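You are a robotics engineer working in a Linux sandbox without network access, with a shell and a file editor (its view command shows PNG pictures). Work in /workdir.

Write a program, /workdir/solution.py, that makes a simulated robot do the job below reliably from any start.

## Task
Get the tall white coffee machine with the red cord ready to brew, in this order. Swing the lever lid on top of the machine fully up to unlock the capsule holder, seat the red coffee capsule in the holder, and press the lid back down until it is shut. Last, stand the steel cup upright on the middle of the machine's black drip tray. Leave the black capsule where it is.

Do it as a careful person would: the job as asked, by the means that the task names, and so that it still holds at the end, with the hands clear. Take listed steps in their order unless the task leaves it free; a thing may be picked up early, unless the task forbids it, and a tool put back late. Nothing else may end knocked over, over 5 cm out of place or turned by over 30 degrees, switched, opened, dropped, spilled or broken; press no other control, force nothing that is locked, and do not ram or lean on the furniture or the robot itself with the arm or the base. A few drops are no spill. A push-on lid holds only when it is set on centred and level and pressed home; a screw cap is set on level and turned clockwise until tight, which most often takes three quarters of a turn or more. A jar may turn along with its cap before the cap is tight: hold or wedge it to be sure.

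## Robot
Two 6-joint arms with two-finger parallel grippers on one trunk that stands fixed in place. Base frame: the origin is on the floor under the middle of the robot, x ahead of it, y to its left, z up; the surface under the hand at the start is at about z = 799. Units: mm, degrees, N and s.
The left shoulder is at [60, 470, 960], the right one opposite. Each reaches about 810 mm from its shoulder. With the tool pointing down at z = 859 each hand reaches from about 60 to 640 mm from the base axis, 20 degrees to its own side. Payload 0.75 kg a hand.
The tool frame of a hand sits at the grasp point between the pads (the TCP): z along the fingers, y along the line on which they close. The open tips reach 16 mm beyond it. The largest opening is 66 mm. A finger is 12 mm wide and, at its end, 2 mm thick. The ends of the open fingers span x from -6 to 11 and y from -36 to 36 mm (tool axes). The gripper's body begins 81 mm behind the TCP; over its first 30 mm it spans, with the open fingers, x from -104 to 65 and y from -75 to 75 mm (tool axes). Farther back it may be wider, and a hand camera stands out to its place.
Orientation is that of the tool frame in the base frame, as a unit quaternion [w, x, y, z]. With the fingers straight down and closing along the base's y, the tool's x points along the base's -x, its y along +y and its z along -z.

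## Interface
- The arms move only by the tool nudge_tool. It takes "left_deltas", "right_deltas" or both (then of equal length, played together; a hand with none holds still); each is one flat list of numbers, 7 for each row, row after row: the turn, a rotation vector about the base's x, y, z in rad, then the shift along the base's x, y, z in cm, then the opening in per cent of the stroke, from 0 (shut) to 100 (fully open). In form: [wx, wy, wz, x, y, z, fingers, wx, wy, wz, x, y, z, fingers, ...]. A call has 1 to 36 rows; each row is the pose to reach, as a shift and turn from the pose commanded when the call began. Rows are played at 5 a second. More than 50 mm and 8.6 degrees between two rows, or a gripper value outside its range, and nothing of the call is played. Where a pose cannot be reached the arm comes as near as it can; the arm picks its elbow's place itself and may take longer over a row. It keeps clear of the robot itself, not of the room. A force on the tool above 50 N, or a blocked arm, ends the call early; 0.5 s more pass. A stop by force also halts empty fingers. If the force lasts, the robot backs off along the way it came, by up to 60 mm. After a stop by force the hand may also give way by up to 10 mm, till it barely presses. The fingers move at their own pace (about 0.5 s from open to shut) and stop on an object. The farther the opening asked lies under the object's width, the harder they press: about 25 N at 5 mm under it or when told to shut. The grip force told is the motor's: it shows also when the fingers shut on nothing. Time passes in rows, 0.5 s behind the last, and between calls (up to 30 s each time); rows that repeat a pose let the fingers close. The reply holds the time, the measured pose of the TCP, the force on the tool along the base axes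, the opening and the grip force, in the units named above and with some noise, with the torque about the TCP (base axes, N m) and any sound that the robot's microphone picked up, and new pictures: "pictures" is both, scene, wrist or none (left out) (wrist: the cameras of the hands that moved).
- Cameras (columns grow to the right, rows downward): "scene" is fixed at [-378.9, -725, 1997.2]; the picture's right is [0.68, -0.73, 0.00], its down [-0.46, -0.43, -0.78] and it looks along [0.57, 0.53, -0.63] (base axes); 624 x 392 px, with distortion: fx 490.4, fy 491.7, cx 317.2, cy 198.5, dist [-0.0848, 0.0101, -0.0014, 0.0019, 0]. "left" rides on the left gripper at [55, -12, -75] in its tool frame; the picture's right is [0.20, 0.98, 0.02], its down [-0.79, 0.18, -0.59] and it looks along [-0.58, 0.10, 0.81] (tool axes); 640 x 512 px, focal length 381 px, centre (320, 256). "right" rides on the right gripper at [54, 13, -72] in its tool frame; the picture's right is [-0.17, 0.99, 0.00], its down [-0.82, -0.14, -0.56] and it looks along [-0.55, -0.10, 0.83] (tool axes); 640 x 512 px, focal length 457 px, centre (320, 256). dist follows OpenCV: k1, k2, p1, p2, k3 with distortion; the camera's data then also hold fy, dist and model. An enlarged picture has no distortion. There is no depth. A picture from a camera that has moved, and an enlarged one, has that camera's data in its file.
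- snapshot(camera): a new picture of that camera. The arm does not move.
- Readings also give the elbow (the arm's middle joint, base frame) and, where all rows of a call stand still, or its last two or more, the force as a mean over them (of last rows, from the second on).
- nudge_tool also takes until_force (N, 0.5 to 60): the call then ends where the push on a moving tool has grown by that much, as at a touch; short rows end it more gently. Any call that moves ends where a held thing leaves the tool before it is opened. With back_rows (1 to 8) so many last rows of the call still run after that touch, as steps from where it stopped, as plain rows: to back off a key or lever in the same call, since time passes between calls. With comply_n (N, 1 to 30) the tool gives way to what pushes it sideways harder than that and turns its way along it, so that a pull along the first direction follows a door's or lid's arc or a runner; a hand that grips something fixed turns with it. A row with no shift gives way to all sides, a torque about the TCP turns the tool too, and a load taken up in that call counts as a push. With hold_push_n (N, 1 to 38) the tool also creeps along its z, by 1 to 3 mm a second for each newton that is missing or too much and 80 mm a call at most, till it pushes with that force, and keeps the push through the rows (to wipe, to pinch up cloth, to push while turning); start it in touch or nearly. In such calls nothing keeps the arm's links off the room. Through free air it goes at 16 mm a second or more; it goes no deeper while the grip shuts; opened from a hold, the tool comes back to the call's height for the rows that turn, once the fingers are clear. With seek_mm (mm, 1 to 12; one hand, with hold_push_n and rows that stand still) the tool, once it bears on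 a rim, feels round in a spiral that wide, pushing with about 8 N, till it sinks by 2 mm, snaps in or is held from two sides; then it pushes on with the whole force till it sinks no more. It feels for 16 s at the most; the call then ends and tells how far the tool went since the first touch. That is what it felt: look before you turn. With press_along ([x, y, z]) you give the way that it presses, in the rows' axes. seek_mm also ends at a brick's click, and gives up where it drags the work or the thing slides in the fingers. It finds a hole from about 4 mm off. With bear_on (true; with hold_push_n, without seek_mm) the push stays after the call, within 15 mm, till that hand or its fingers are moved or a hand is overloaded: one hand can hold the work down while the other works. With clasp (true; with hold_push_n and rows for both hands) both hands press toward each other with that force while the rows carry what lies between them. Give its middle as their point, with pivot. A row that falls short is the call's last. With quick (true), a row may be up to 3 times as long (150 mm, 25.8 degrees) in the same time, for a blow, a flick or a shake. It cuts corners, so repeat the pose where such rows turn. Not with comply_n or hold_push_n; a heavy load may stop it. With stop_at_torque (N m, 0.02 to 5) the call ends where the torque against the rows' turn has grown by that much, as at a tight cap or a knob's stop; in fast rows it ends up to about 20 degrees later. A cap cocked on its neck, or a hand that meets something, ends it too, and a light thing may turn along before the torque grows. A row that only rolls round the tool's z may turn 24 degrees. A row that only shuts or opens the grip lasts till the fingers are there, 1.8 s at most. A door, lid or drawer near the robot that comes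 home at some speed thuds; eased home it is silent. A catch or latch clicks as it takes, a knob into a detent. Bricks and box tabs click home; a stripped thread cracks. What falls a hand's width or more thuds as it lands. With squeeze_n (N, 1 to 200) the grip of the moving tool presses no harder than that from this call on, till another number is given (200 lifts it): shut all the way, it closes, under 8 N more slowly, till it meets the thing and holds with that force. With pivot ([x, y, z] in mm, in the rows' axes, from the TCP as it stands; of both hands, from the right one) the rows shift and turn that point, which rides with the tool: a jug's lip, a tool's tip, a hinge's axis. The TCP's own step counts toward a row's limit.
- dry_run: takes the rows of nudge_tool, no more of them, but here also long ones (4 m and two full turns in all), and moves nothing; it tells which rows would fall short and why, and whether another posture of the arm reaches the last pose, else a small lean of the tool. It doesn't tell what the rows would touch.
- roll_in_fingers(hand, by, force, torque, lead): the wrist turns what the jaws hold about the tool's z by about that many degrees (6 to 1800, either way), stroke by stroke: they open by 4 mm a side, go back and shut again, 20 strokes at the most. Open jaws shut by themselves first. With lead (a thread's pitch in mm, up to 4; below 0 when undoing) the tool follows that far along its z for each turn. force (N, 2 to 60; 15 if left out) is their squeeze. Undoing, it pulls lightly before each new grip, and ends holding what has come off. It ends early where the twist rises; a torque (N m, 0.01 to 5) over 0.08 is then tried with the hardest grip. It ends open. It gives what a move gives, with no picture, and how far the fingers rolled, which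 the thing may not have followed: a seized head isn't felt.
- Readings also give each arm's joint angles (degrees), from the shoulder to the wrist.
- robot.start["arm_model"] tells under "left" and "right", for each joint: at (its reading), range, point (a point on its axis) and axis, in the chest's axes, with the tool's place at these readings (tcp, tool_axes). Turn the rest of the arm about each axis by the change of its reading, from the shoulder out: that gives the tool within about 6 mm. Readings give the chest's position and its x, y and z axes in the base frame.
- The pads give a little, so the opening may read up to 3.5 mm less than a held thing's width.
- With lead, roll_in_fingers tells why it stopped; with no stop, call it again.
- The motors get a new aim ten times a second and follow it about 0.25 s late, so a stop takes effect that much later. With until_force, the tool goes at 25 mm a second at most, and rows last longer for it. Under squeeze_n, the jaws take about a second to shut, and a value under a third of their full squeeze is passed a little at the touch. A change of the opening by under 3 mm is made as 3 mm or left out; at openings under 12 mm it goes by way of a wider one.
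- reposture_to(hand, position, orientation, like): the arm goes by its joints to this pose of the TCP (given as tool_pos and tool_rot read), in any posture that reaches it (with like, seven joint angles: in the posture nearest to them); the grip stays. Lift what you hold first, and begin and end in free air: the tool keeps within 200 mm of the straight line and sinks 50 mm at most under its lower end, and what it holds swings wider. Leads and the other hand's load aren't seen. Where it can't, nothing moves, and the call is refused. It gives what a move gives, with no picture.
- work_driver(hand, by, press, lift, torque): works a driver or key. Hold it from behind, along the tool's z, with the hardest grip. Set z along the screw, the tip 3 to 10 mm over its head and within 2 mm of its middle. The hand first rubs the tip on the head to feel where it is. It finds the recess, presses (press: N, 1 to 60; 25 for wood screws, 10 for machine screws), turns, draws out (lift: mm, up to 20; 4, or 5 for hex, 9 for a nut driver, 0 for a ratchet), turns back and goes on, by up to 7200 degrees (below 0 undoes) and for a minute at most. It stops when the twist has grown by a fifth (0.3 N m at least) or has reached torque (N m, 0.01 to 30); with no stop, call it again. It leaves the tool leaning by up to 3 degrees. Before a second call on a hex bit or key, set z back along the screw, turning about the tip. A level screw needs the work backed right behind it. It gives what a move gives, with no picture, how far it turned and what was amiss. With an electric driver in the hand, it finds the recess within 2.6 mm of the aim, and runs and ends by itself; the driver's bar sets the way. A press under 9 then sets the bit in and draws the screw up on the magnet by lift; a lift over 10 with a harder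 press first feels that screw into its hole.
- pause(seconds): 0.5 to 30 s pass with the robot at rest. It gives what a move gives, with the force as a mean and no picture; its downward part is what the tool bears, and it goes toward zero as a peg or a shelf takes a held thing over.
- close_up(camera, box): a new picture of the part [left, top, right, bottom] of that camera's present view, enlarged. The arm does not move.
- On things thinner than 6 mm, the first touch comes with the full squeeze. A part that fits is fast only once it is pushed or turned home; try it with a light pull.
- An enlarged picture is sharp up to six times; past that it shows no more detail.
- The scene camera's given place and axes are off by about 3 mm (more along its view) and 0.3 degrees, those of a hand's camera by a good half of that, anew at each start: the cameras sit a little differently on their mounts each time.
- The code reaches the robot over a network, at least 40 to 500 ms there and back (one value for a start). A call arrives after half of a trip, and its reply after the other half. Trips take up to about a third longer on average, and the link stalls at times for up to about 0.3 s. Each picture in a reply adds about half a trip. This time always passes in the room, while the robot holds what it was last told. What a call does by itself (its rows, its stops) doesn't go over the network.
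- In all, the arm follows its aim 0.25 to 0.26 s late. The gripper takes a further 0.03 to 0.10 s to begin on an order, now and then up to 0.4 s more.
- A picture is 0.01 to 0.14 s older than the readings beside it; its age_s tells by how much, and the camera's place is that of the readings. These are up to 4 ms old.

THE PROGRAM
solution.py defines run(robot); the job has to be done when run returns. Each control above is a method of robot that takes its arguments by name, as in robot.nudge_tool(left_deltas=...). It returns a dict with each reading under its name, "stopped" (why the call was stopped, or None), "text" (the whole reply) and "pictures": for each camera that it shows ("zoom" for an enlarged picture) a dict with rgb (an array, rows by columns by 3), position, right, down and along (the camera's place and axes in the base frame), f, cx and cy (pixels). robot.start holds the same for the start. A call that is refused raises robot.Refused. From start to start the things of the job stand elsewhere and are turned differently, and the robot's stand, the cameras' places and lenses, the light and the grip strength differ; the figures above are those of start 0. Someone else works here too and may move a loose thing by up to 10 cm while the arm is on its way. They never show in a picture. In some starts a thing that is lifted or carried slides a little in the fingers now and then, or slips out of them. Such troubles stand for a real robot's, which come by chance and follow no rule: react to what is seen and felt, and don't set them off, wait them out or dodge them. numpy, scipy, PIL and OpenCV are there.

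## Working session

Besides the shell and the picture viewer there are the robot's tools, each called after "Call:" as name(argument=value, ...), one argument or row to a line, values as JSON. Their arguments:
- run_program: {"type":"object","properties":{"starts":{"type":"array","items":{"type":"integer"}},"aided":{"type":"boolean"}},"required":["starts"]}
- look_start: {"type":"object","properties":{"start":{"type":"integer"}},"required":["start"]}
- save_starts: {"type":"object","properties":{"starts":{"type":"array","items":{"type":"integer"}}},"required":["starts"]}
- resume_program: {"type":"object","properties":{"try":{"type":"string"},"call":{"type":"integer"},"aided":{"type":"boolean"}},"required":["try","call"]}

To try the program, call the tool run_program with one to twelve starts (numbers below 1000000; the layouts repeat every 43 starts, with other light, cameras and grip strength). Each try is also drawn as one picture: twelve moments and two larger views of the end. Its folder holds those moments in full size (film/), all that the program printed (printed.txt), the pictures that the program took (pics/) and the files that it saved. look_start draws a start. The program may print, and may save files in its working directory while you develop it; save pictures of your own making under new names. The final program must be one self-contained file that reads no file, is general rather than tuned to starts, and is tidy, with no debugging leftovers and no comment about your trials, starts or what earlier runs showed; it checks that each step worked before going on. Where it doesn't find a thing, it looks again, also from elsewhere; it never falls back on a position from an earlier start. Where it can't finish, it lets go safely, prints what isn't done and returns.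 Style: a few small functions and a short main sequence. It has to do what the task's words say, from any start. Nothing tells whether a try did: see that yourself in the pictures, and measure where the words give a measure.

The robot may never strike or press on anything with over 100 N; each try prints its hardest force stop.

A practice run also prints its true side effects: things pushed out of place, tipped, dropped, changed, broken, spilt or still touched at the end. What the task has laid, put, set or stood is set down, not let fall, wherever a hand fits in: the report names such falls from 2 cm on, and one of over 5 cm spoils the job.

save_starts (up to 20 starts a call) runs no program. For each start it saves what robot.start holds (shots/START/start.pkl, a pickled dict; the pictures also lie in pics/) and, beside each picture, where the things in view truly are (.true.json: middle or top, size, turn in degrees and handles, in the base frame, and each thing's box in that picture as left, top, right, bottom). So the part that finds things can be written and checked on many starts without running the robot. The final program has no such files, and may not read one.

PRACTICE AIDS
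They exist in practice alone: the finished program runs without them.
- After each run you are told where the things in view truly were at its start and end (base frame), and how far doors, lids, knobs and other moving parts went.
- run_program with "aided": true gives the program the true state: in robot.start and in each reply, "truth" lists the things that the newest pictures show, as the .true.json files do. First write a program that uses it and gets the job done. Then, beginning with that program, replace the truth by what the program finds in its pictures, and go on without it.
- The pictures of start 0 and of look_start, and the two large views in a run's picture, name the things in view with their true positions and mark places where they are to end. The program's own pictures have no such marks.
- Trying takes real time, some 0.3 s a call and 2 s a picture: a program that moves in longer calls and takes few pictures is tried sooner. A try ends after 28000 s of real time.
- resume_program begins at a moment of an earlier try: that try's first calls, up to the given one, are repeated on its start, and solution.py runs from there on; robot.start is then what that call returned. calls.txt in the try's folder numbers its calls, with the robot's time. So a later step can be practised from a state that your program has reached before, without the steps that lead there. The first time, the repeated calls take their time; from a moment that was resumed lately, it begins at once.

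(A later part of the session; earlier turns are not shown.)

View /workdir/dev/m1.png

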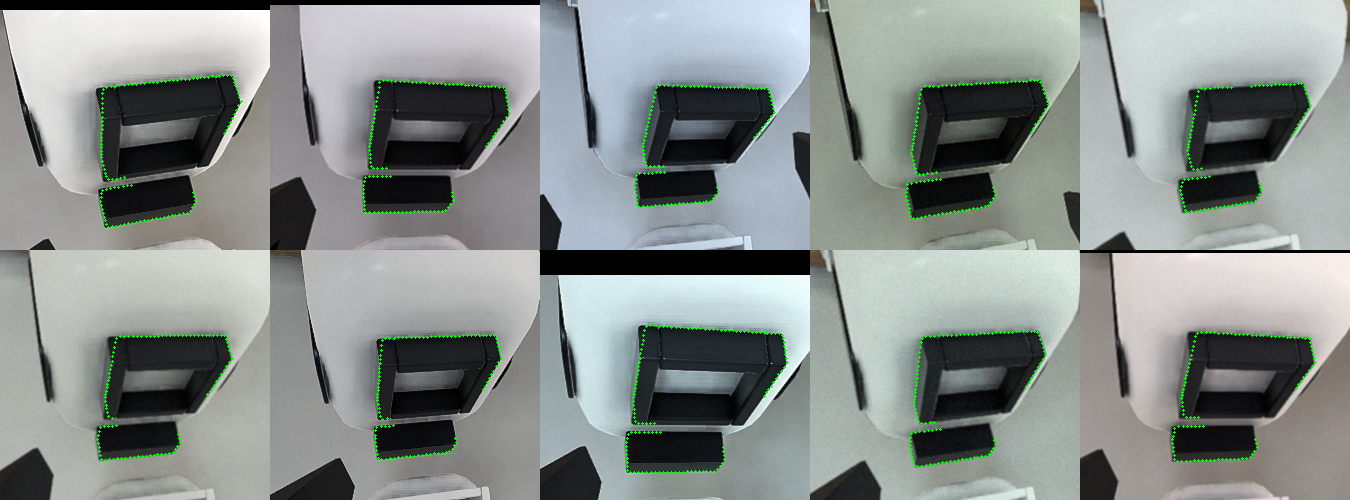

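```bash
cd /workdir && wc -l src/*.py && cat src/1_base.py src/2_arm.py
```

```text
  121 src/1_base.py
  215 src/2_arm.py
  251 src/3_vision.py
  241 src/4_things.py
  446 src/5_job.py
   49 src/6_main.py
 1323 total
"""Gets the capsule coffee machine ready: lid up, red capsule in, lid down, cup on the tray.

Units are mm and degrees, poses are 4x4 matrices. The scene camera finds things roughly; a hand's
camera then measures them from close by, which cancels the error in that arm's readings.
"""
from contextlib import suppress
from copy import copy
from itertools import product

import cv2
import numpy as np
from scipy.ndimage import map_coordinates
from scipy.optimize import least_squares
from scipy.spatial.transform import Rotation

X, Y, Z = np.eye(3)


class Trouble(Exception):
    """A step did not work out; it may be tried again."""


# ---------------------------------------------------------------- geometry

def shift(*offset):
    pose = np.eye(4)
    pose[:3, 3] = np.hstack(offset)
    return pose


def turn(axis, angle=1):
    pose = np.eye(4)
    pose[:3, :3] = cv2.Rodrigues(np.radians(angle * np.asarray(axis, float)))[0]
    return pose


def about(pivot, motion):
    return shift(pivot) @ motion @ shift(-pivot)


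def apply(pose, points):
    return np.asarray(points) @ pose[:3, :3].T + pose[:3, 3]


def rotation_between(start, end):
    return Rotation.from_matrix(end[:3, :3] @ start[:3, :3].T).as_rotvec(degrees=True)


def blend(start, end, part):
    """The pose that lies this part of the way from start to end."""
    swing = about(start[:3, 3], turn(rotation_between(start, end), part))
    return shift(part * (end - start)[:3, 3]) @ swing @ start


def distance(a, b):
    return np.linalg.norm((a - b)[:3, 3])


def heading_of(vector):
    return np.degrees(np.arctan2(vector[1], vector[0]))


def tilt_of(pose):
    return np.degrees(np.arccos(np.clip(pose[2, 2], -1, 1)))


def tool(point, heading, pitch):
    """A hand pose whose fingers point along heading, pitch degrees below level."""
    return shift(point) @ turn(Z, heading) @ turn(Y, 90 + pitch)


def slab(centre, half, radius=0.0, axis=2, steps=4):
    """Corner points of a box whose edges along one axis are rounded."""
    i, j = [k for k in range(3) if k != axis]
    points = []
    for a, b, c in product((-1, 1), repeat=3):
        for angle in np.linspace(0, np.pi / 2, steps + 1 if radius else 1):
            point = np.zeros(3)
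            point[i] = a * (half[i] - radius + radius * np.cos(angle))
            point[j] = b * (half[j] - radius + radius * np.sin(angle))
            point[axis] = c * half[axis]
            points.append(point)
    return np.unique(np.round(points, 3), axis=0) + centre


def ring(radius, height, count=32):
    angles = np.linspace(0, 2 * np.pi, count, endpoint=False)
    return np.c_[radius * np.cos(angles), radius * np.sin(angles), np.full(count, height)]


# ---------------------------------------------------------------- shapes
# The machine's frame: origin on the counter under its middle, x towards its back, z up.
# A part is (corners of a convex solid, +1 if darker than its surroundings, the way it faces).

TRAY = np.array([-77.0, 0, 67])
HOLDER = np.array([-50.0, 0, 305])
SEAT = HOLDER + 27 * Z
HOLDER_RIM = 318
HINGE = np.array([25.0, 0, 335])
LID_SHUT, LID_OPEN = 1.7, 100
HEAD = np.r_[slab((-32, 0, 257), (83, 60, 32), 40), slab((-32, 0, 257), (71, 48, 48), 28)]
TAB = np.r_[slab((-110.3, 0, 346.5), (13, 17, 2.8), 2, axis=1, steps=2), slab((-90, 0, 343.7), (0, 17, 0))]
SKIRT = slab((-50, 0, 315), (38, 40, 9))
STRIPES = [(slab(TRAY + 8.88 * k * X, (2, 35.6, 0)), -1, Z) for k in range(-3, 4)]
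BODY_PARTS = [(np.r_[slab((-76, -0.8, 65.4), (63, 65.2, 1.6), 48), slab((-76, 33, 65.4), (63, 31.4, 1.6), 31)], 1, Z),
              (slab((-116.3, 0, 272), (0, 17.7, 6.1)), 1, -X),
              (slab((-13.5, 60.5, 257), (30, 1, 36.3), 17, axis=1), 1, Y),
              (slab((-13.5, -60.5, 257), (30, 1, 36.3), 17, axis=1), 1, -Y)]
TAB_PARTS = [(TAB, 1, None)]
SHUT_PARTS = BODY_PARTS + TAB_PARTS
OPEN_PARTS = BODY_PARTS + [(slab(HOLDER + 6.3 * Z, (29.3, 29.3, 6.3), 1.5, steps=1), 1, None),
                           (slab((27.8, 0, 313.5), (11, 29, 8.5), 1.5, steps=1), 1, None)]

# The capsule's frame: origin in the middle of its flange. The cup's: in the middle of its rim.
CAPSULE_PARTS = [(np.r_[ring(19.5, -1), ring(19.5, 1)], 1, None),
                 (np.r_[ring(14, -25.8), ring(17.4, -1)], 1, None)]

# The finger on the tool's +y side, shut.
FINGER = np.array([(x, y, z) for xs, ys, z in [((-1, 9.5), (0, 2), 16), ((-21, 19), (5, 22), -35),
                                               ((-27, 28), (7, 26), -52), ((-20, 20), (8, 27), -62)]
                   for x in xs for y in ys])


# ---------------------------------------------------------------- the arms

UPPER_ARM, FOREARM, HAND, ELBOW_KINK, STROKE = 305.85, 300.0, 199.7, 11.23, 66.0
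JOINT_RANGE = np.array([(-165, -95, 26, -150, 14, -160), (165, 68, 172, 150, 121, 160)])
ERROR_AT_FIRST = np.array([2, 1, 1, 2.5, 2, 2, 15, 15, 10])
ERROR_DRIFT = np.array([0.05, 0.05, 0.1, 0.2, 0.3, 0.2, 2, 2, 2])


def strain(joints):
    """The degrees by which the arm's weight bends each joint, and by which friction holds it back."""
    wrist = turn(Y, joints[1] + joints[2]) @ turn(Z, joints[3])
    hand = (wrist @ turn(Y, joints[4]))[:3, 2]
    elbow = wrist[0, 2] + 0.22 * hand[0]
    shoulder = np.sin(np.radians(joints[1] + ELBOW_KINK)) + 0.78 * elbow
    _, bend, twist = np.cross(Z, hand) @ wrist[:3, :3]
    return (np.array([0, 1.02 * shoulder, 0.35 * elbow, 0.5 * twist, 0.22 * bend, 0]),
            np.array([0.15, 0.43 + 0.57 * abs(shoulder), 0.5, 0.16, 0.22, 0.18]))


def eased(rows):
    """The parts of a way that are done after each of a few more than so many rows."""
    speeds = np.convolve(np.ones(1 + int(rows)), (1, 3, 3, 1) if rows > 2 else (1,))
    return np.cumsum(speeds) / speeds.sum()


class Arm:
    """One arm. Its readings lie off the truth by an error in each joint and in its base's place.

    That error is learned from what the hand's camera sees, and all poses here allow for it.
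    """

    def __init__(self, robot, side):
        self.robot, self.side = robot, side
        self.sign = 1 if side == 'right' else -1
        self.shoulder = np.add(robot.start['arm_model'][side]['point'][1], robot.start['chest position'])
        self.error, self.variance = np.zeros(9), np.diag(ERROR_AT_FIRST ** 2)
        self.opening = STROKE
        self.held, self.held_at = None, None
        self.drag, self.trim, self.adrift = np.zeros(6), np.zeros(6), 0
        self.read(robot.start)
        self.goal = self.joints
        self.command = self.forward(self.joints - strain(self.joints)[0] / 2)
        picture = robot.start['pictures'][side]
        self.eye = apply(np.linalg.inv(self.reading), picture['position'])
        self.sight = np.asarray(picture['along']) @ self.reading[:3, :3]

    def read(self, reply):
        w, x, y, z = reply[self.side + '_tool_rot']
        self.reading = shift(reply[self.side + '_tool_pos'])
        self.reading[:3, :3] = Rotation.from_quat([x, y, z, w]).as_matrix()
        self.joints = self.inverse(self.reading)
        self.gap, self.heard = reply[self.side + '_finger_gap'], reply.get('heard') or ''

    def forward(self, joints):
        upper = shift(self.shoulder) @ turn(Z, joints[0]) @ turn(Y, joints[1] + ELBOW_KINK)
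        fore = upper @ shift(UPPER_ARM * Z) @ turn(Y, joints[2] - ELBOW_KINK) @ shift(FOREARM * Z)
        return fore @ turn(Z, joints[3]) @ turn(Y, joints[4]) @ turn(Z, joints[5]) @ shift(HAND * Z)

    def inverse(self, reading):
        wrist = apply(reading, -HAND * Z) - self.shoulder
        span = np.linalg.norm(wrist)
        lean, at_shoulder, at_wrist = np.degrees(np.arccos(np.clip(
            [wrist[2] / span, (UPPER_ARM ** 2 + span ** 2 - FOREARM ** 2) / (2 * UPPER_ARM * span),
             (FOREARM ** 2 + span ** 2 - UPPER_ARM ** 2) / (2 * FOREARM * span)], -1, 1)))
        hand = turn(Y, -lean - at_wrist) @ turn(Z, -heading_of(wrist)) @ reading
        return np.array([heading_of(wrist), lean - at_shoulder - ELBOW_KINK, at_shoulder + at_wrist + ELBOW_KINK,
                         heading_of(hand[:, 2]), tilt_of(hand), heading_of((-hand[2, 0], hand[2, 1]))])

    def at(self, joints, change=0):
        """Where the hand truly is at these joint readings."""
        error = self.error + change
        return shift(error[6:]) @ self.forward(joints + error[:6])

    @property
    def pose(self):
        return self.at(self.joints)

    @property
    def load(self):
        return [apply(self.held_at, self.held.body())] if self.held else []

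    def correct(self, motion, point, doubt):
        """Learns that what the camera saw round a point truly lies off by this motion (a Kalman filter).

        Doubt is how uncertain its three shifts and three turns are. Gives the motion that was adopted.
        """
        def effect(of):
            return np.r_[apply(of, point) - point, rotation_between(np.eye(4), of)]

        undo = np.linalg.inv(self.pose)
        slopes = np.transpose([100 * effect(self.at(self.joints, step / 100) @ undo) for step in np.eye(9)])
        variance = self.variance + np.diag(ERROR_DRIFT ** 2)
        gain = variance @ slopes.T @ np.linalg.inv(slopes @ variance @ slopes.T + np.diag(np.square(doubt)))
        self.error, self.variance = self.error + gain @ effect(motion), variance - gain @ slopes @ variance
        note('  correct', self.side[0], effect(motion), '->', self.error)  #D
        return self.pose @ undo

    def solve(self, pose):
        return self.inverse(shift(-self.error[6:]) @ pose) - self.error[:6]

    def ease(self, pose):
        """By how many degrees the joints stay inside their range at this pose."""
        joints = self.solve(pose)
        return min((joints - JOINT_RANGE[0]).min(), (JOINT_RANGE[1] - joints).min())

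    def drawn_in(self, joints, shoulder, rise):
        """These joints with the upper arm swung back to that angle and the hand raised."""
        back = max(0, min(joints[1] - shoulder, JOINT_RANGE[1, 2] - joints[2]))
        drawn = self.forward(joints + back * np.array([0, -1, 1, 0, 0, 0]))
        return self.inverse(shift(rise * Z) @ drawn).clip(*JOINT_RANGE)

    def bearing(self, point):
        return heading_of(point - self.shoulder)

    def play(self, commands, **options):
        """Sends commanded poses to the robot."""
        for first in range(0, len(commands), 36):
            batch = commands[first:first + 36]
            rows = [np.r_[np.radians(rotation_between(self.command, pose)), (pose - self.command)[:3, 3] / 10,
                          100 * self.opening / STROKE] for pose in batch]
            reply = self.robot.nudge_tool(**{self.side + '_deltas': np.ravel(rows).tolist()}, **options)
            self.read(reply)
            self.command = batch[-1]
            if reply['stopped']:
                self.goal, self.command, self.drag, self.adrift = self.joints, self.reading, np.zeros(6), 3
                raise Trouble(f"the {self.side} arm was stopped: {reply['stopped']}")

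    def follow(self, path, touching=False):
        """Moves along a path of joint angles, aiming ahead of each joint by its friction."""
        commands = [self.command]
        for joints in path:
            droop, friction = strain(joints)
            self.drag = np.clip(self.drag + (joints - self.goal) / 0.12, -1, 1)
            self.trim = self.trim * np.exp(-np.abs(joints - self.goal) / 15)
            self.goal = joints
            start, end = commands[-1], self.forward(joints + self.drag * (friction + self.trim) - droop)
            rows = 1 + int(max(distance(start, end) / 48, np.linalg.norm(rotation_between(start, end)) / 8.3))
            commands += [blend(start, end, (k + 1) / rows) for k in range(rows)]
        self.play(commands[1:])
        note('  mv', self.side[0], len(commands) - 1, self.pose[:3, 3], 'e', (self.reading - self.forward(self.goal))[:3, 3], 'q', self.joints.round().astype(int), 'F', np.array(DEV['calls'][-1][2][self.side + '_contact_force']).round().astype(int), self.gap)  #D
        if touching:
            return
        if self.adrift:  # after a stop, only the next moves tell which pose the robot counts its rows from
            self.command = self.reading @ np.linalg.inv(self.forward(self.goal)) @ self.command
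            self.adrift -= 1
        else:
            self.trim = np.clip(self.trim + 0.7 * self.drag * (self.goal - self.joints), -friction / 2, 0.4)
        self.goal = self.joints

    def line(self, *poses, speed=60, touching=False):
        """Moves the hand straight through these poses, at speed mm a second, easing in and out."""
        stops = [self.at(self.goal), *poses]
        rows = np.cumsum([0] + [max(distance(a, b) * 5 / speed, np.linalg.norm(rotation_between(a, b)) / 4, 0.01)
                                for a, b in zip(stops, poses)])
        path = []
        for part in np.interp(rows[-1] * eased(rows[-1]), rows, range(len(stops))):
            leg = min(int(part), len(poses) - 1)
            path.append(self.solve(blend(stops[leg], stops[leg + 1], part - leg)))
        return self.follow(path, touching)

    def settle(self, pose, speed=60, within=1.5):
        """Moves straight to a pose through free air, and makes up for what the arm falls short."""
        for _ in range(3):
            self.line(pose, speed=speed)
            if distance(pose, self.pose) < within:
                break

    def swing(self, joints):
        """Moves smoothly to these joint angles."""
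        start, pace = self.goal, 4 if self.held else 7
        rows = np.max(np.abs(joints - start) * (1.5, 1.2, 1, 0.6, 1, 0.6)) / pace
        self.follow([start + (joints - start) * part for part in eased(rows)])

    def relax(self):
        """Stays where it is and stops pressing on what it touches."""
        self.goal, self.drag = self.joints, np.zeros(6)
        self.follow([self.joints])

    def lower(self, pose, doubt):
        """Lowers the hand till its load is borne, which is within doubt of this pose."""
        self.line(shift(doubt * Z) @ pose, speed=40)
        lags = [self.pose[2, 3] - pose[2, 3] - doubt]
        for height in np.arange(doubt - 2.5, -doubt - 7, -2.5):
            self.line(shift(height * Z) @ pose, touching=True)
            lags.append(self.pose[2, 3] - pose[2, 3] - height)
            if lags[-1] > max(min(lags), -1) + 3.5:
                break
        self.relax()
        note('PUT', self.pose[2, 3] - pose[2, 3], np.array(lags))  #D

    def fingers(self, opening, squeeze=200):
        self.opening = opening
        self.play([self.command] * 3, squeeze_n=squeeze)
        note('  fingers', opening, self.gap)  #D

    def finger_solids(self, gap):
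        return [(FINGER + gap / 2 * Y) * (1, side, 1) for side in (1, -1)]

    def vantage(self, target, heading, dip, span):
        """The hand pose at which its camera looks down by dip at the target, span mm away."""
        pose = tool(target, heading, dip + np.degrees(np.arctan2(-self.sight[0], self.sight[2])))
        return pose @ shift(-self.eye - span * self.sight)

    def carrying(self, place, heading):
        """The hand pose with this heading at which the held thing is upright at that place."""
        grip = np.linalg.inv(self.held_at)
        return shift(place) @ turn(Z, heading + 90 - heading_of(grip[:, 1])) @ grip

    def look(self):
        self.read(self.robot.pause(seconds=0.5))
        view = View(self.robot.snapshot(camera=self.side)['pictures'][self.side])
        fingers = [apply(self.pose, solid) for solid in self.finger_solids(self.gap)]
        return view.moved(self.pose @ np.linalg.inv(self.reading)).behind(*fingers)
```

```bash
cd /workdir && cat src/5_job.py
```

```text
# ---------------------------------------------------------------- the machine and its lid

def sight_machine(work, view, parts):
    """Corrects the right arm's readings by the machine in its picture. Gives the camera's correction."""
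    guesses = [about(view.eye, turn(view.axes[2], roll)) @ work.machine for roll in (0, -7, 7)]
    seen, share = best_match((fit_machine(view, guess, parts, 75, (12, 12, 12, 3, 3, 3)) for guess in guesses), 0.88)
    note('  sight', share)  #D
    keep('sight', vw(view), work.machine, len(parts))  #D
    if share < 0.76:
        work.surveyed = False
        raise Trouble('the machine does not show where it was expected')
    points, _ = contour(view, seen, parts)
    doubt = np.repeat((0.5, 50 / np.linalg.norm(points.std(0))), 3)
    return work.right.correct(work.machine @ np.linalg.inv(seen), points.mean(0), doubt)


def view_from(work, target, heading, dip, span, parts, *in_the_way):
    """A picture of this point of the machine, taken with the open right hand and matched to these parts."""
    arm = work.right
    arm.opening = STROKE
    work.reach(arm, work.machine @ arm.vantage(target, heading, dip, span))
    view = arm.look()
    return view.moved(sight_machine(work, view.behind(*in_the_way), parts))


def view_front(work):
    return view_from(work, (-105, 0, 215), 0, 45, 300, BODY_PARTS)


def view_top(work):
    """Looks at the raised lid from a little to one side, which shows its angle best."""
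    capsule = apply(work.machine @ shift(SEAT), work.capsule.body())
    return view_from(work, (-15, 0, 372), 24, 12, 225, OPEN_PARTS, capsule)


def askew(work, point):
    """A heading for a nearly level hand at this point of the machine that keeps the wrist bent."""
    return work.right.bearing(apply(work.machine, point)) - heading_of(work.machine[:, 0]) + 23 * work.slant


def survey(work):
    """Finds the machine and the loose things, and learns the right arm's error from two postures."""
    work.park(work.left)
    first_look = work.machine is None
    work.find_machine()
    note(tru('capsule coffee machine'))  #D
    if first_look:
        for thing in work.things:
            thing.pose = work.spot(thing)
    view_front(work)
    view_from(work, (-95, 0, 160), askew(work, TRAY), 12, 260, BODY_PARTS)
    work.surveyed = True


def lid_angle(work, view):
    """The lid's angle, told by where its copper tab shows."""
    level = np.log((view.channel(Z) + 15) / (view.channel(Y) + 15)) / 0.15

    def contrast(angle):
        points, normals = contour(view, work.lid_pose(angle), TAB_PARTS)
        pixels, across = view.pixels(points), np.multiply.outer((2, 4, 6), normals)
        steps = sample(level, pixels + across) - sample(level, pixels - across)
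        return np.nan_to_num(steps).clip(-1, 1).sum() / (steps.size + 24)

    angle = max(np.arange(-4, LID_OPEN + 6, 0.5), key=contrast)
    note('lid angle', angle, contrast(angle), tru('capsule lid'))  #D
    if contrast(angle) < 0.25:
        raise Trouble("the lid's tab was not found")
    return np.clip(angle, 0, LID_OPEN)


def read_lid(work):
    """Measures the lid's angle: from the front if it is low, else from the top."""
    viewpoints = (view_front, view_top) if work.lid < 50 else (view_top, view_front)
    try:
        work.lid = lid_angle(work, viewpoints[0](work))
    except Trouble:
        work.lid = lid_angle(work, viewpoints[1](work))
    return work.lid


def under_tab(work, angle):
    """The hand pose whose shut fingertips bear the tab from below."""
    part = np.clip(angle / LID_OPEN, 0, 1)
    heading = heading_of(work.machine[:, 0]) + (1 - part ** 2) * askew(work, HOLDER)
    return tool(apply(work.lid_pose(angle), (-106 - 16 * part, 0, 343.5)), heading, 7) @ shift(1, 0, -16)


def round_tab(work, angle):
    """The hand pose that pinches the tab's sides."""
    pinch = apply(work.lid_pose(angle), (-116, 0, 346))
    return tool(pinch, heading_of(work.machine[:, 0]), 52 - 0.42 * angle) @ shift(-4, 0, -6)


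def sight_tab(work, angle, pose):
    """Brings the open hand up to this pose, and corrects its readings by the tab just ahead."""
    arm, lid = work.right, work.lid_pose(angle)
    work.reach(arm, pose @ shift(-75 * Z))
    arm.line(pose @ shift(-40 * Z))
    view, tab = arm.look(), TAB.mean(0)
    if apply(np.linalg.inv(lid), view.eye)[2] < tab[2]:
        view = view.behind(apply(lid, SKIRT))
    image = view.channel((-0.8, 0, 1)) + 180
    guess = shift(apply(align(view, image, lid, TAB_PARTS, 60), tab) - apply(lid, tab)) @ lid
    seen, share = fit(view, image, guess, TAB_PARTS, (6, 6, 6, 0.5, 0.5, 0.5))
    if share < 0.5:
        raise Trouble("the lid's tab does not show where it was expected")
    arm.correct(lid @ np.linalg.inv(seen), apply(seen, tab), (1.5, 1.5, 1, 99, 99, 99))


def push_lid_up(work, start, end):
    arm = work.right
    sight_tab(work, start, under_tab(work, start - 7))
    arm.fingers(0)
    arm.settle(under_tab(work, start - 7), speed=40, within=3)
    work.lid = LID_OPEN
    arm.line(*[under_tab(work, angle) for angle in np.linspace(start - 6, end, 30)], speed=45, touching=True)
    arm.line(shift(8 * Z) @ under_tab(work, end) @ shift(-70 * Z))


def pull_lid_down(work, start):
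    arm = work.right
    sight_tab(work, start, round_tab(work, start))
    arm.settle(round_tab(work, start), speed=40, within=2.5)
    arm.fingers(0)
    if not 26 < arm.gap < 41:
        raise Trouble("the fingers missed the lid's tab")
    arm.line(*[round_tab(work, angle) for angle in np.linspace(start, 3, 30)], touching=True)
    work.lid = 3
    arm.relax()
    arm.fingers(STROKE)
    arm.line(arm.pose @ shift(-50 * Z))


def press_lid_home(work):
    """Presses on the tab, harder and harder, till the catch clicks.

    The aim swings down on an arc, which loads the soft joints evenly and so presses straight down.
    """
    arm, touch = work.right, work.machine @ tool((-114, 0, 348), 0, 58) @ shift(-9, 0, -16)
    outward, across = turn(Z, arm.bearing(touch[:3, 3]))[:3, :2].T

    def aim(depth):
        return about(touch[:3, 3] - 400 * outward, turn(across, np.degrees(depth / 400))) @ touch

    arm.opening = 0
    work.reach(arm, aim(-45))
    for depth in range(14, 60, 4):
        arm.line(aim(depth), speed=30, touching=True)
        if 'click' in arm.heard:
            break
    arm.line(aim(-30), speed=40)


def open_lid(work):
    if read_lid(work) < LID_OPEN - 5:
        push_lid_up(work, work.lid, LID_OPEN + 3)
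        if read_lid(work) < LID_OPEN - 5:
            raise Trouble('the lid is not fully up')


def shut_lid(work):
    if read_lid(work) > 12:
        pull_lid_down(work, work.lid)
        read_lid(work)
    if LID_SHUT < work.lid <= 12:
        press_lid_home(work)
        read_lid(work)
    if work.lid > LID_SHUT:
        raise Trouble('the lid is not shut')


# ---------------------------------------------------------------- fetching things

FAR_HOVER, NEAR_HOVER = shift(30, 0, -130), shift(6, 0, -50)


def best_grip(work, thing, place, arm, pitches):
    """The grip on a thing at this place that is easiest to reach, after its merit (over 0 will do)."""
    options = []
    for pitch, veer in product(pitches, (0, 15, -15, 30, -30, 45, -45, 60, -60, 80, -80)):
        for grip in thing.grips(pitch):
            grip = turn(Z, arm.bearing(place) + veer) @ grip
            poses = [shift(place) @ grip @ hover for hover in (np.eye(4), shift(-25 * Z), NEAR_HOVER, FAR_HOVER)]
            ease = min(arm.ease(pose) for pose in poses + [shift(25 * Z) @ poses[0]])
            room = min(work.hand_room(arm, pose, thing.opening, thing) for pose in poses) if ease > -9 else 0
            awkward = abs(veer - 7 * work.slant) + abs(pitch - pitches[0])
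            options.append((min(ease + 2, room - 4, 12) - awkward / 25, grip))
    return max(options, key=lambda option: option[0])


def inspect(work, arm, thing):
    """Measures a thing on the counter with the hand's camera. Gives how far off it was thought to be."""
    view = arm.look()
    keep('inspect', thing.name, vw(view), thing.pose, thing.radius, work.machine)  #D
    seen = thing.measure(view, thing.pose, 4)
    note('inspect', thing.name, thing.pose[:3, 3], seen is not None and (seen[:3, 3].round(1), round(tilt_of(seen), 1)), tru(thing.name))  #D
    if seen is None or tilt_of(seen) > 12 or abs(seen[2, 3] - work.machine[2, 3] - thing.height) > 30:
        thing.pose = None
        raise Trouble(f'the {thing.name} does not stand where it was expected')
    level = shift(seen[:2, 3], work.machine[2, 3] + thing.height) @ turn(np.degrees(np.cross(seen[:3, 2], Z)))
    levelling = arm.correct(level @ shift(-seen[:3, 3]), seen[:3, 3], (999, 999, thing.height_doubt, 1.5, 1.5, 99))
    before, thing.pose = thing.pose, shift((levelling @ seen)[:3, 3])
    view = view.moved(levelling)
    for guess in work.spare.candidates(view, work.machine)[:2]:
        spare = work.spare.measure(view, guess, 0.5)
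        if spare is not None and abs(spare[2, 3] - guess[2, 3]) < 15:
            work.spare.pose = spare
            note('spare', spare[:3, 3])  #D
    return distance(before, thing.pose)


def check_hold(arm):
    """Makes sure that the held thing is still in the fingers."""
    thing = arm.held
    if not thing.held_gaps[0] < arm.gap < thing.held_gaps[1]:
        arm.held, thing.pose = None, None
        raise Trouble(f'the {thing.name} is not in the fingers')


def look_at_load(arm):
    """Notes how the held thing sits in the fingers by now, if they don't hide it. Gives the picture."""
    thing, view = arm.held, arm.look()
    keep('hold', thing.name, arm.side, vw(view), arm.pose, arm.held_at, arm.gap, thing.radius)  #D
    check_hold(arm)
    seen = thing.measure(view, arm.pose @ arm.held_at, 6) if thing.shows_in_hand else None
    note('hold', arm.gap, arm.held_at[:3, 3], seen is not None and ((np.linalg.inv(arm.pose) @ seen)[:3, 3].round(1), np.degrees(np.cross(arm.held_at[:3, 2], (np.linalg.inv(arm.pose) @ seen)[:3, 2])).round(1)), tru(thing.name))  #D
    if seen is not None and distance(seen, arm.pose @ arm.held_at) < 20:
        arm.held_at = np.linalg.inv(arm.pose) @ seen
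    return view.behind(apply(arm.pose @ arm.held_at, thing.body()))


def pick_up(work, arm, thing, pitches):
    arm.opening = thing.opening
    for _ in range(4):
        merit, grip = best_grip(work, thing, thing.pose[:3, 3], arm, pitches)
        note('PICK', arm.side, thing.name, merit, heading_of(grip[:, 2]) - arm.bearing(thing.pose[:3, 3]), tilt_of(grip) - 90)  #D
        work.reach(arm, thing.pose @ grip @ FAR_HOVER)
        if inspect(work, arm, thing) < 25:
            arm.settle(thing.pose @ grip @ NEAR_HOVER, speed=90, within=4)
            if inspect(work, arm, thing) < 12:
                break
    else:
        raise Trouble(f'the {thing.name} does not keep its place')
    arm.line(thing.pose @ grip @ shift(-30 * Z))
    arm.settle(thing.pose @ grip, speed=40, within=2)
    arm.fingers(0, thing.squeeze)
    arm.held, arm.held_at = thing, np.linalg.inv(arm.pose) @ thing.pose
    arm.line(shift(18 * Z) @ arm.pose, speed=40)
    look_at_load(arm)


def let_go(arm):
    """Opens the fingers round a thing that stands, from higher up if they are hemmed in, and draws them clear."""
    thing = arm.held
    note('release', tru(thing.name))  #D
    arm.fingers(thing.opening)
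    for _ in range(2):
        if arm.gap < thing.opening - 8:
            arm.fingers(0, thing.squeeze)
            arm.line(shift(5 * Z) @ arm.pose)
            arm.fingers(thing.opening)
    arm.held, thing.pose = None, shift((arm.pose @ arm.held_at)[:3, 3])
    arm.line(shift(11 * Z) @ arm.pose, shift(15 * Z) @ arm.pose @ shift(-55 * Z), speed=40)
    note('released', tru(thing.name))  #D


def put_down(work, arm, place, heading):
    """Stands the held thing on the counter, with its top at about this place."""
    work.reach(arm, arm.carrying(place + 30 * Z, heading))
    look_at_load(arm)
    arm.lower(arm.carrying(place, heading), 10)
    let_go(arm)


def handover_spot(work, arm):
    """A bare spot to which this hand can bring its load for the right hand, and its heading there."""
    thing, options = arm.held, []
    veer = heading_of(arm.pose[:, 1]) - 90 - arm.bearing(arm.pose[:3, 3])
    for along, across in product(range(-190, 0, 30), range(190, 640, 30)):
        place = np.append(apply(work.machine, (along, across, 0))[:2], thing.pose[2, 3])
        free = work.room(apply(shift(place), thing.body()), thing)
        spans = [np.linalg.norm(place - a.shoulder) for a in (arm, work.right)]
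        options.append((min(free, 90) - max(abs(span - 560) for span in spans) / 3, place))
    judged = []
    for appeal, place in sorted(options, key=lambda option: -option[0])[:12]:
        poses = {heading: arm.carrying(place + 5 * Z, heading)
                 for heading in arm.bearing(place) + np.array([veer, 0, 30, -30])}
        merits = {heading: min(arm.ease(pose), work.hand_room(arm, pose, thing.opening, thing) - 4, 10)
                  for heading, pose in poses.items()}
        heading = max(merits, key=merits.get)
        merit = min(merits[heading], best_grip(work, thing, place, work.right, thing.pitches[-1:])[0])
        judged.append((merit + appeal / 15, place, heading))
    note('handover', *max(judged, key=lambda option: option[0]))  #D
    return max(judged, key=lambda option: option[0])[1:]


def find(work, thing):
    """Looks for a thing with the scene camera, moving the arms out of the way if it doesn't show."""
    for across in (None, 550, 300, 750, 50):
        if across is not None:
            work.uncover(apply(work.machine, (-130, across, 30)))
        thing.pose = work.spot(thing)
        if thing.pose is not None:
            return
    raise Trouble(f'the {thing.name} was not found')


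def best_arm(work, thing):
    """The arm that can grip a thing best, and the merit of its grip."""
    merits = [(arm, best_grip(work, thing, thing.pose[:3, 3], arm, thing.pitches)[0]) for arm in work.arms]
    return max(merits, key=lambda pair: pair[1])


def ferry(work, thing):
    """Moves a thing to a bare spot that suits the right hand."""
    arm, _ = best_arm(work, thing)
    if arm is work.left:
        work.park(work.right)
    pick_up(work, arm, thing, thing.pitches)
    put_down(work, arm, *handover_spot(work, arm))
    work.park(work.left)


def fetch(work, thing):
    """Gets a thing into the right hand. Where that hand can't grip it well, it is first moved or given room."""
    if thing.pose is None:
        find(work, thing)
    beside_cup = thing is not work.cup and work.cup.pose is not None and distance(thing.pose, work.cup.pose) < 160
    if beside_cup and best_arm(work, thing)[1] < 0:
        ferry(work, work.cup)
    direct, _ = best_grip(work, thing, thing.pose[:3, 3], work.right, thing.pitches[-1:])
    if direct < min(4, best_arm(work, thing)[1] - 1):
        ferry(work, thing)
    pick_up(work, work.right, thing, thing.pitches[-1:])


def carry_to_machine(work, pose):
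    """Carries the right hand's load low over the counter to the machine's front, and only there up to pose."""
    arm = work.right
    place = apply(work.machine, (-205, 140, arm.held.height + 28))
    stops = [arm.carrying(place, arm.bearing(place) + work.slant * veer) for veer in (20, 30, 40, 50)]
    stop, ease = best_match(((stop, arm.ease(stop)) for stop in stops), 4)
    note('VIA', ease, arm.solve(stop))  #D
    if ease > 0 and work.hand_room(arm, stop, arm.gap, arm.held, arm.load) > 15:
        work.reach(arm, stop)
        arm.line(shift((pose - stop)[2, 3] * Z) @ stop, pose, speed=110)
    else:
        work.reach(arm, pose)


# ---------------------------------------------------------------- the capsule and the cup

def capsule_in_holder(work):
    """Whether the red capsule stands upright on the holder's floor."""
    capsule, seat = work.capsule, work.machine @ shift(SEAT)
    view = view_from(work, SEAT, 0, 35, 180, OPEN_PARTS, apply(seat, capsule.body()))
    view = view.behind(apply(work.machine, slab(HOLDER + (-26, 0, 6), (4, 29, 7))))
    keep('seated', vw(view), seat)  #D
    seen = capsule.measure(view, seat, 5)
    note('seated', seen is not None and ((np.linalg.inv(seat) @ seen)[:3, 3].round(1), round(tilt_of(seen))), tru(capsule.name), tru('capsule holder'))  #D
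    return seen is not None and distance(seen, seat) < 17 and seen[2, 3] < seat[2, 3] + 5 and tilt_of(seen) < 10


def seat_capsule(work):
    arm, capsule, heading = work.right, work.capsule, heading_of(work.machine[:, 0])
    if capsule.pose is None and capsule_in_holder(work):
        return
    fetch(work, capsule)
    carry_to_machine(work, arm.carrying(apply(work.machine, SEAT + (-65, -45, 55)), heading))
    sight_machine(work, look_at_load(arm), OPEN_PARTS)
    seated = arm.carrying(apply(work.machine, SEAT), heading)
    arm.settle(shift(24 * Z) @ seated)
    note('above', tru(capsule.name), tru('capsule holder'))  #D
    fingertips = apply(np.linalg.inv(work.machine) @ seated, FINGER)[:, 2].min()
    arm.line(shift(max(HOLDER_RIM - fingertips, 0) * Z) @ seated, speed=20)
    note('SEAT', tru(capsule.name), tru('capsule holder'))  #D
    let_go(arm)
    capsule.pose = None
    if not capsule_in_holder(work):
        raise Trouble('the capsule does not sit in the holder')


def cup_on_tray(work):
    """How far the cup's foot stands off the tray's middle; None if the cup is not upright on the tray."""
    cup, middle = work.cup, apply(work.machine, TRAY)
    guess = shift(middle + cup.height * Z - 15 * work.machine[:3, 0])
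    view = view_from(work, (-95, 0, 165), 0, 36, 250, BODY_PARTS, apply(guess, cup.body() * (1.4, 1.4, 1)))
    keep('tray', vw(view), guess, cup.radius, work.machine)  #D
    seen = cup.measure(view, guess, 2)
    if seen is None or tilt_of(seen) > 8 or abs(seen[2, 3] - guess[2, 3]) > 15:
        return None
    note('cup on tray', apply(np.linalg.inv(work.machine), seen[:3, 3]) - TRAY, tilt_of(seen), tru(cup.name), tru('coffee machine drip tray'))  #D
    return (seen[:3, 3] - middle) * (1, 1, 0)


def bring_cup(work, way_in):
    """Stands the cup on the tray's front, leaning it back if the hand would not clear the machine's head."""
    arm, cup = work.right, work.cup
    fetch(work, cup)
    cup.height = np.clip(cup.pose[2, 3] - work.machine[2, 3], 72, 90)
    upright = arm.carrying(apply(way_in, (-37, 0, cup.height)), heading_of(way_in[:, 0]))
    for lean in range(13):
        placed = about(apply(way_in, -60 * X), turn(way_in[:3, 1], -lean)) @ upright
        if work.hand_room(arm, placed, cup.opening, cup) > 7:
            break
    carry_to_machine(work, shift(30 * Z - 60 * way_in[:3, 0]) @ placed)
    check_hold(arm)
    look_at_load(arm)  #D
    arm.line(shift(24 * Z) @ placed)
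    arm.lower(placed, 12)
    note('STAND', lean, tru(cup.name), tru('coffee machine drip tray'))  #D
    let_go(arm)
    cup.pose = None


def slide_cup(work, way_in, start, end):
    """Pushes the cup along the tray, low down, between the two fingertips."""
    arm = work.right
    arm.opening = 36
    contact = 20 * Z - np.sqrt((work.cup.radius - 1) ** 2 - (arm.opening / 2) ** 2) * X
    push = way_in @ tool(contact, 0, 30) @ shift(-16 * Z)
    work.reach(arm, shift(start) @ push @ shift(-45 * Z))
    arm.line(shift(start - 12 * way_in[:3, 0]) @ push)
    arm.line(shift(start) @ push, shift(end) @ push, speed=20)
    arm.line(shift(end) @ push @ shift(-70 * Z))


def stand_cup(work):
    """The machine's head leaves the hand no room over the tray's middle, so the cup is slid the last bit."""
    way_in = work.machine @ shift(TRAY) @ turn(Z, askew(work, TRAY))
    off = cup_on_tray(work) if work.cup.pose is None else None
    if off is None:
        bring_cup(work, way_in)
        off = cup_on_tray(work)
    aim, bias = off, np.zeros(3)
    for left_over in (0.45, 0, 0, 0):
        if off is None or np.linalg.norm(off) < 5 or off @ way_in[:3, 0] > -2:
            break
        aim, bias = left_over * off, bias + np.clip(off - aim, -8, 8)
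        slide_cup(work, way_in, off - bias, aim - bias)
        off = cup_on_tray(work)
    if off is None or np.linalg.norm(off) > 15:
        raise Trouble('the cup does not stand on the middle of the tray')
```

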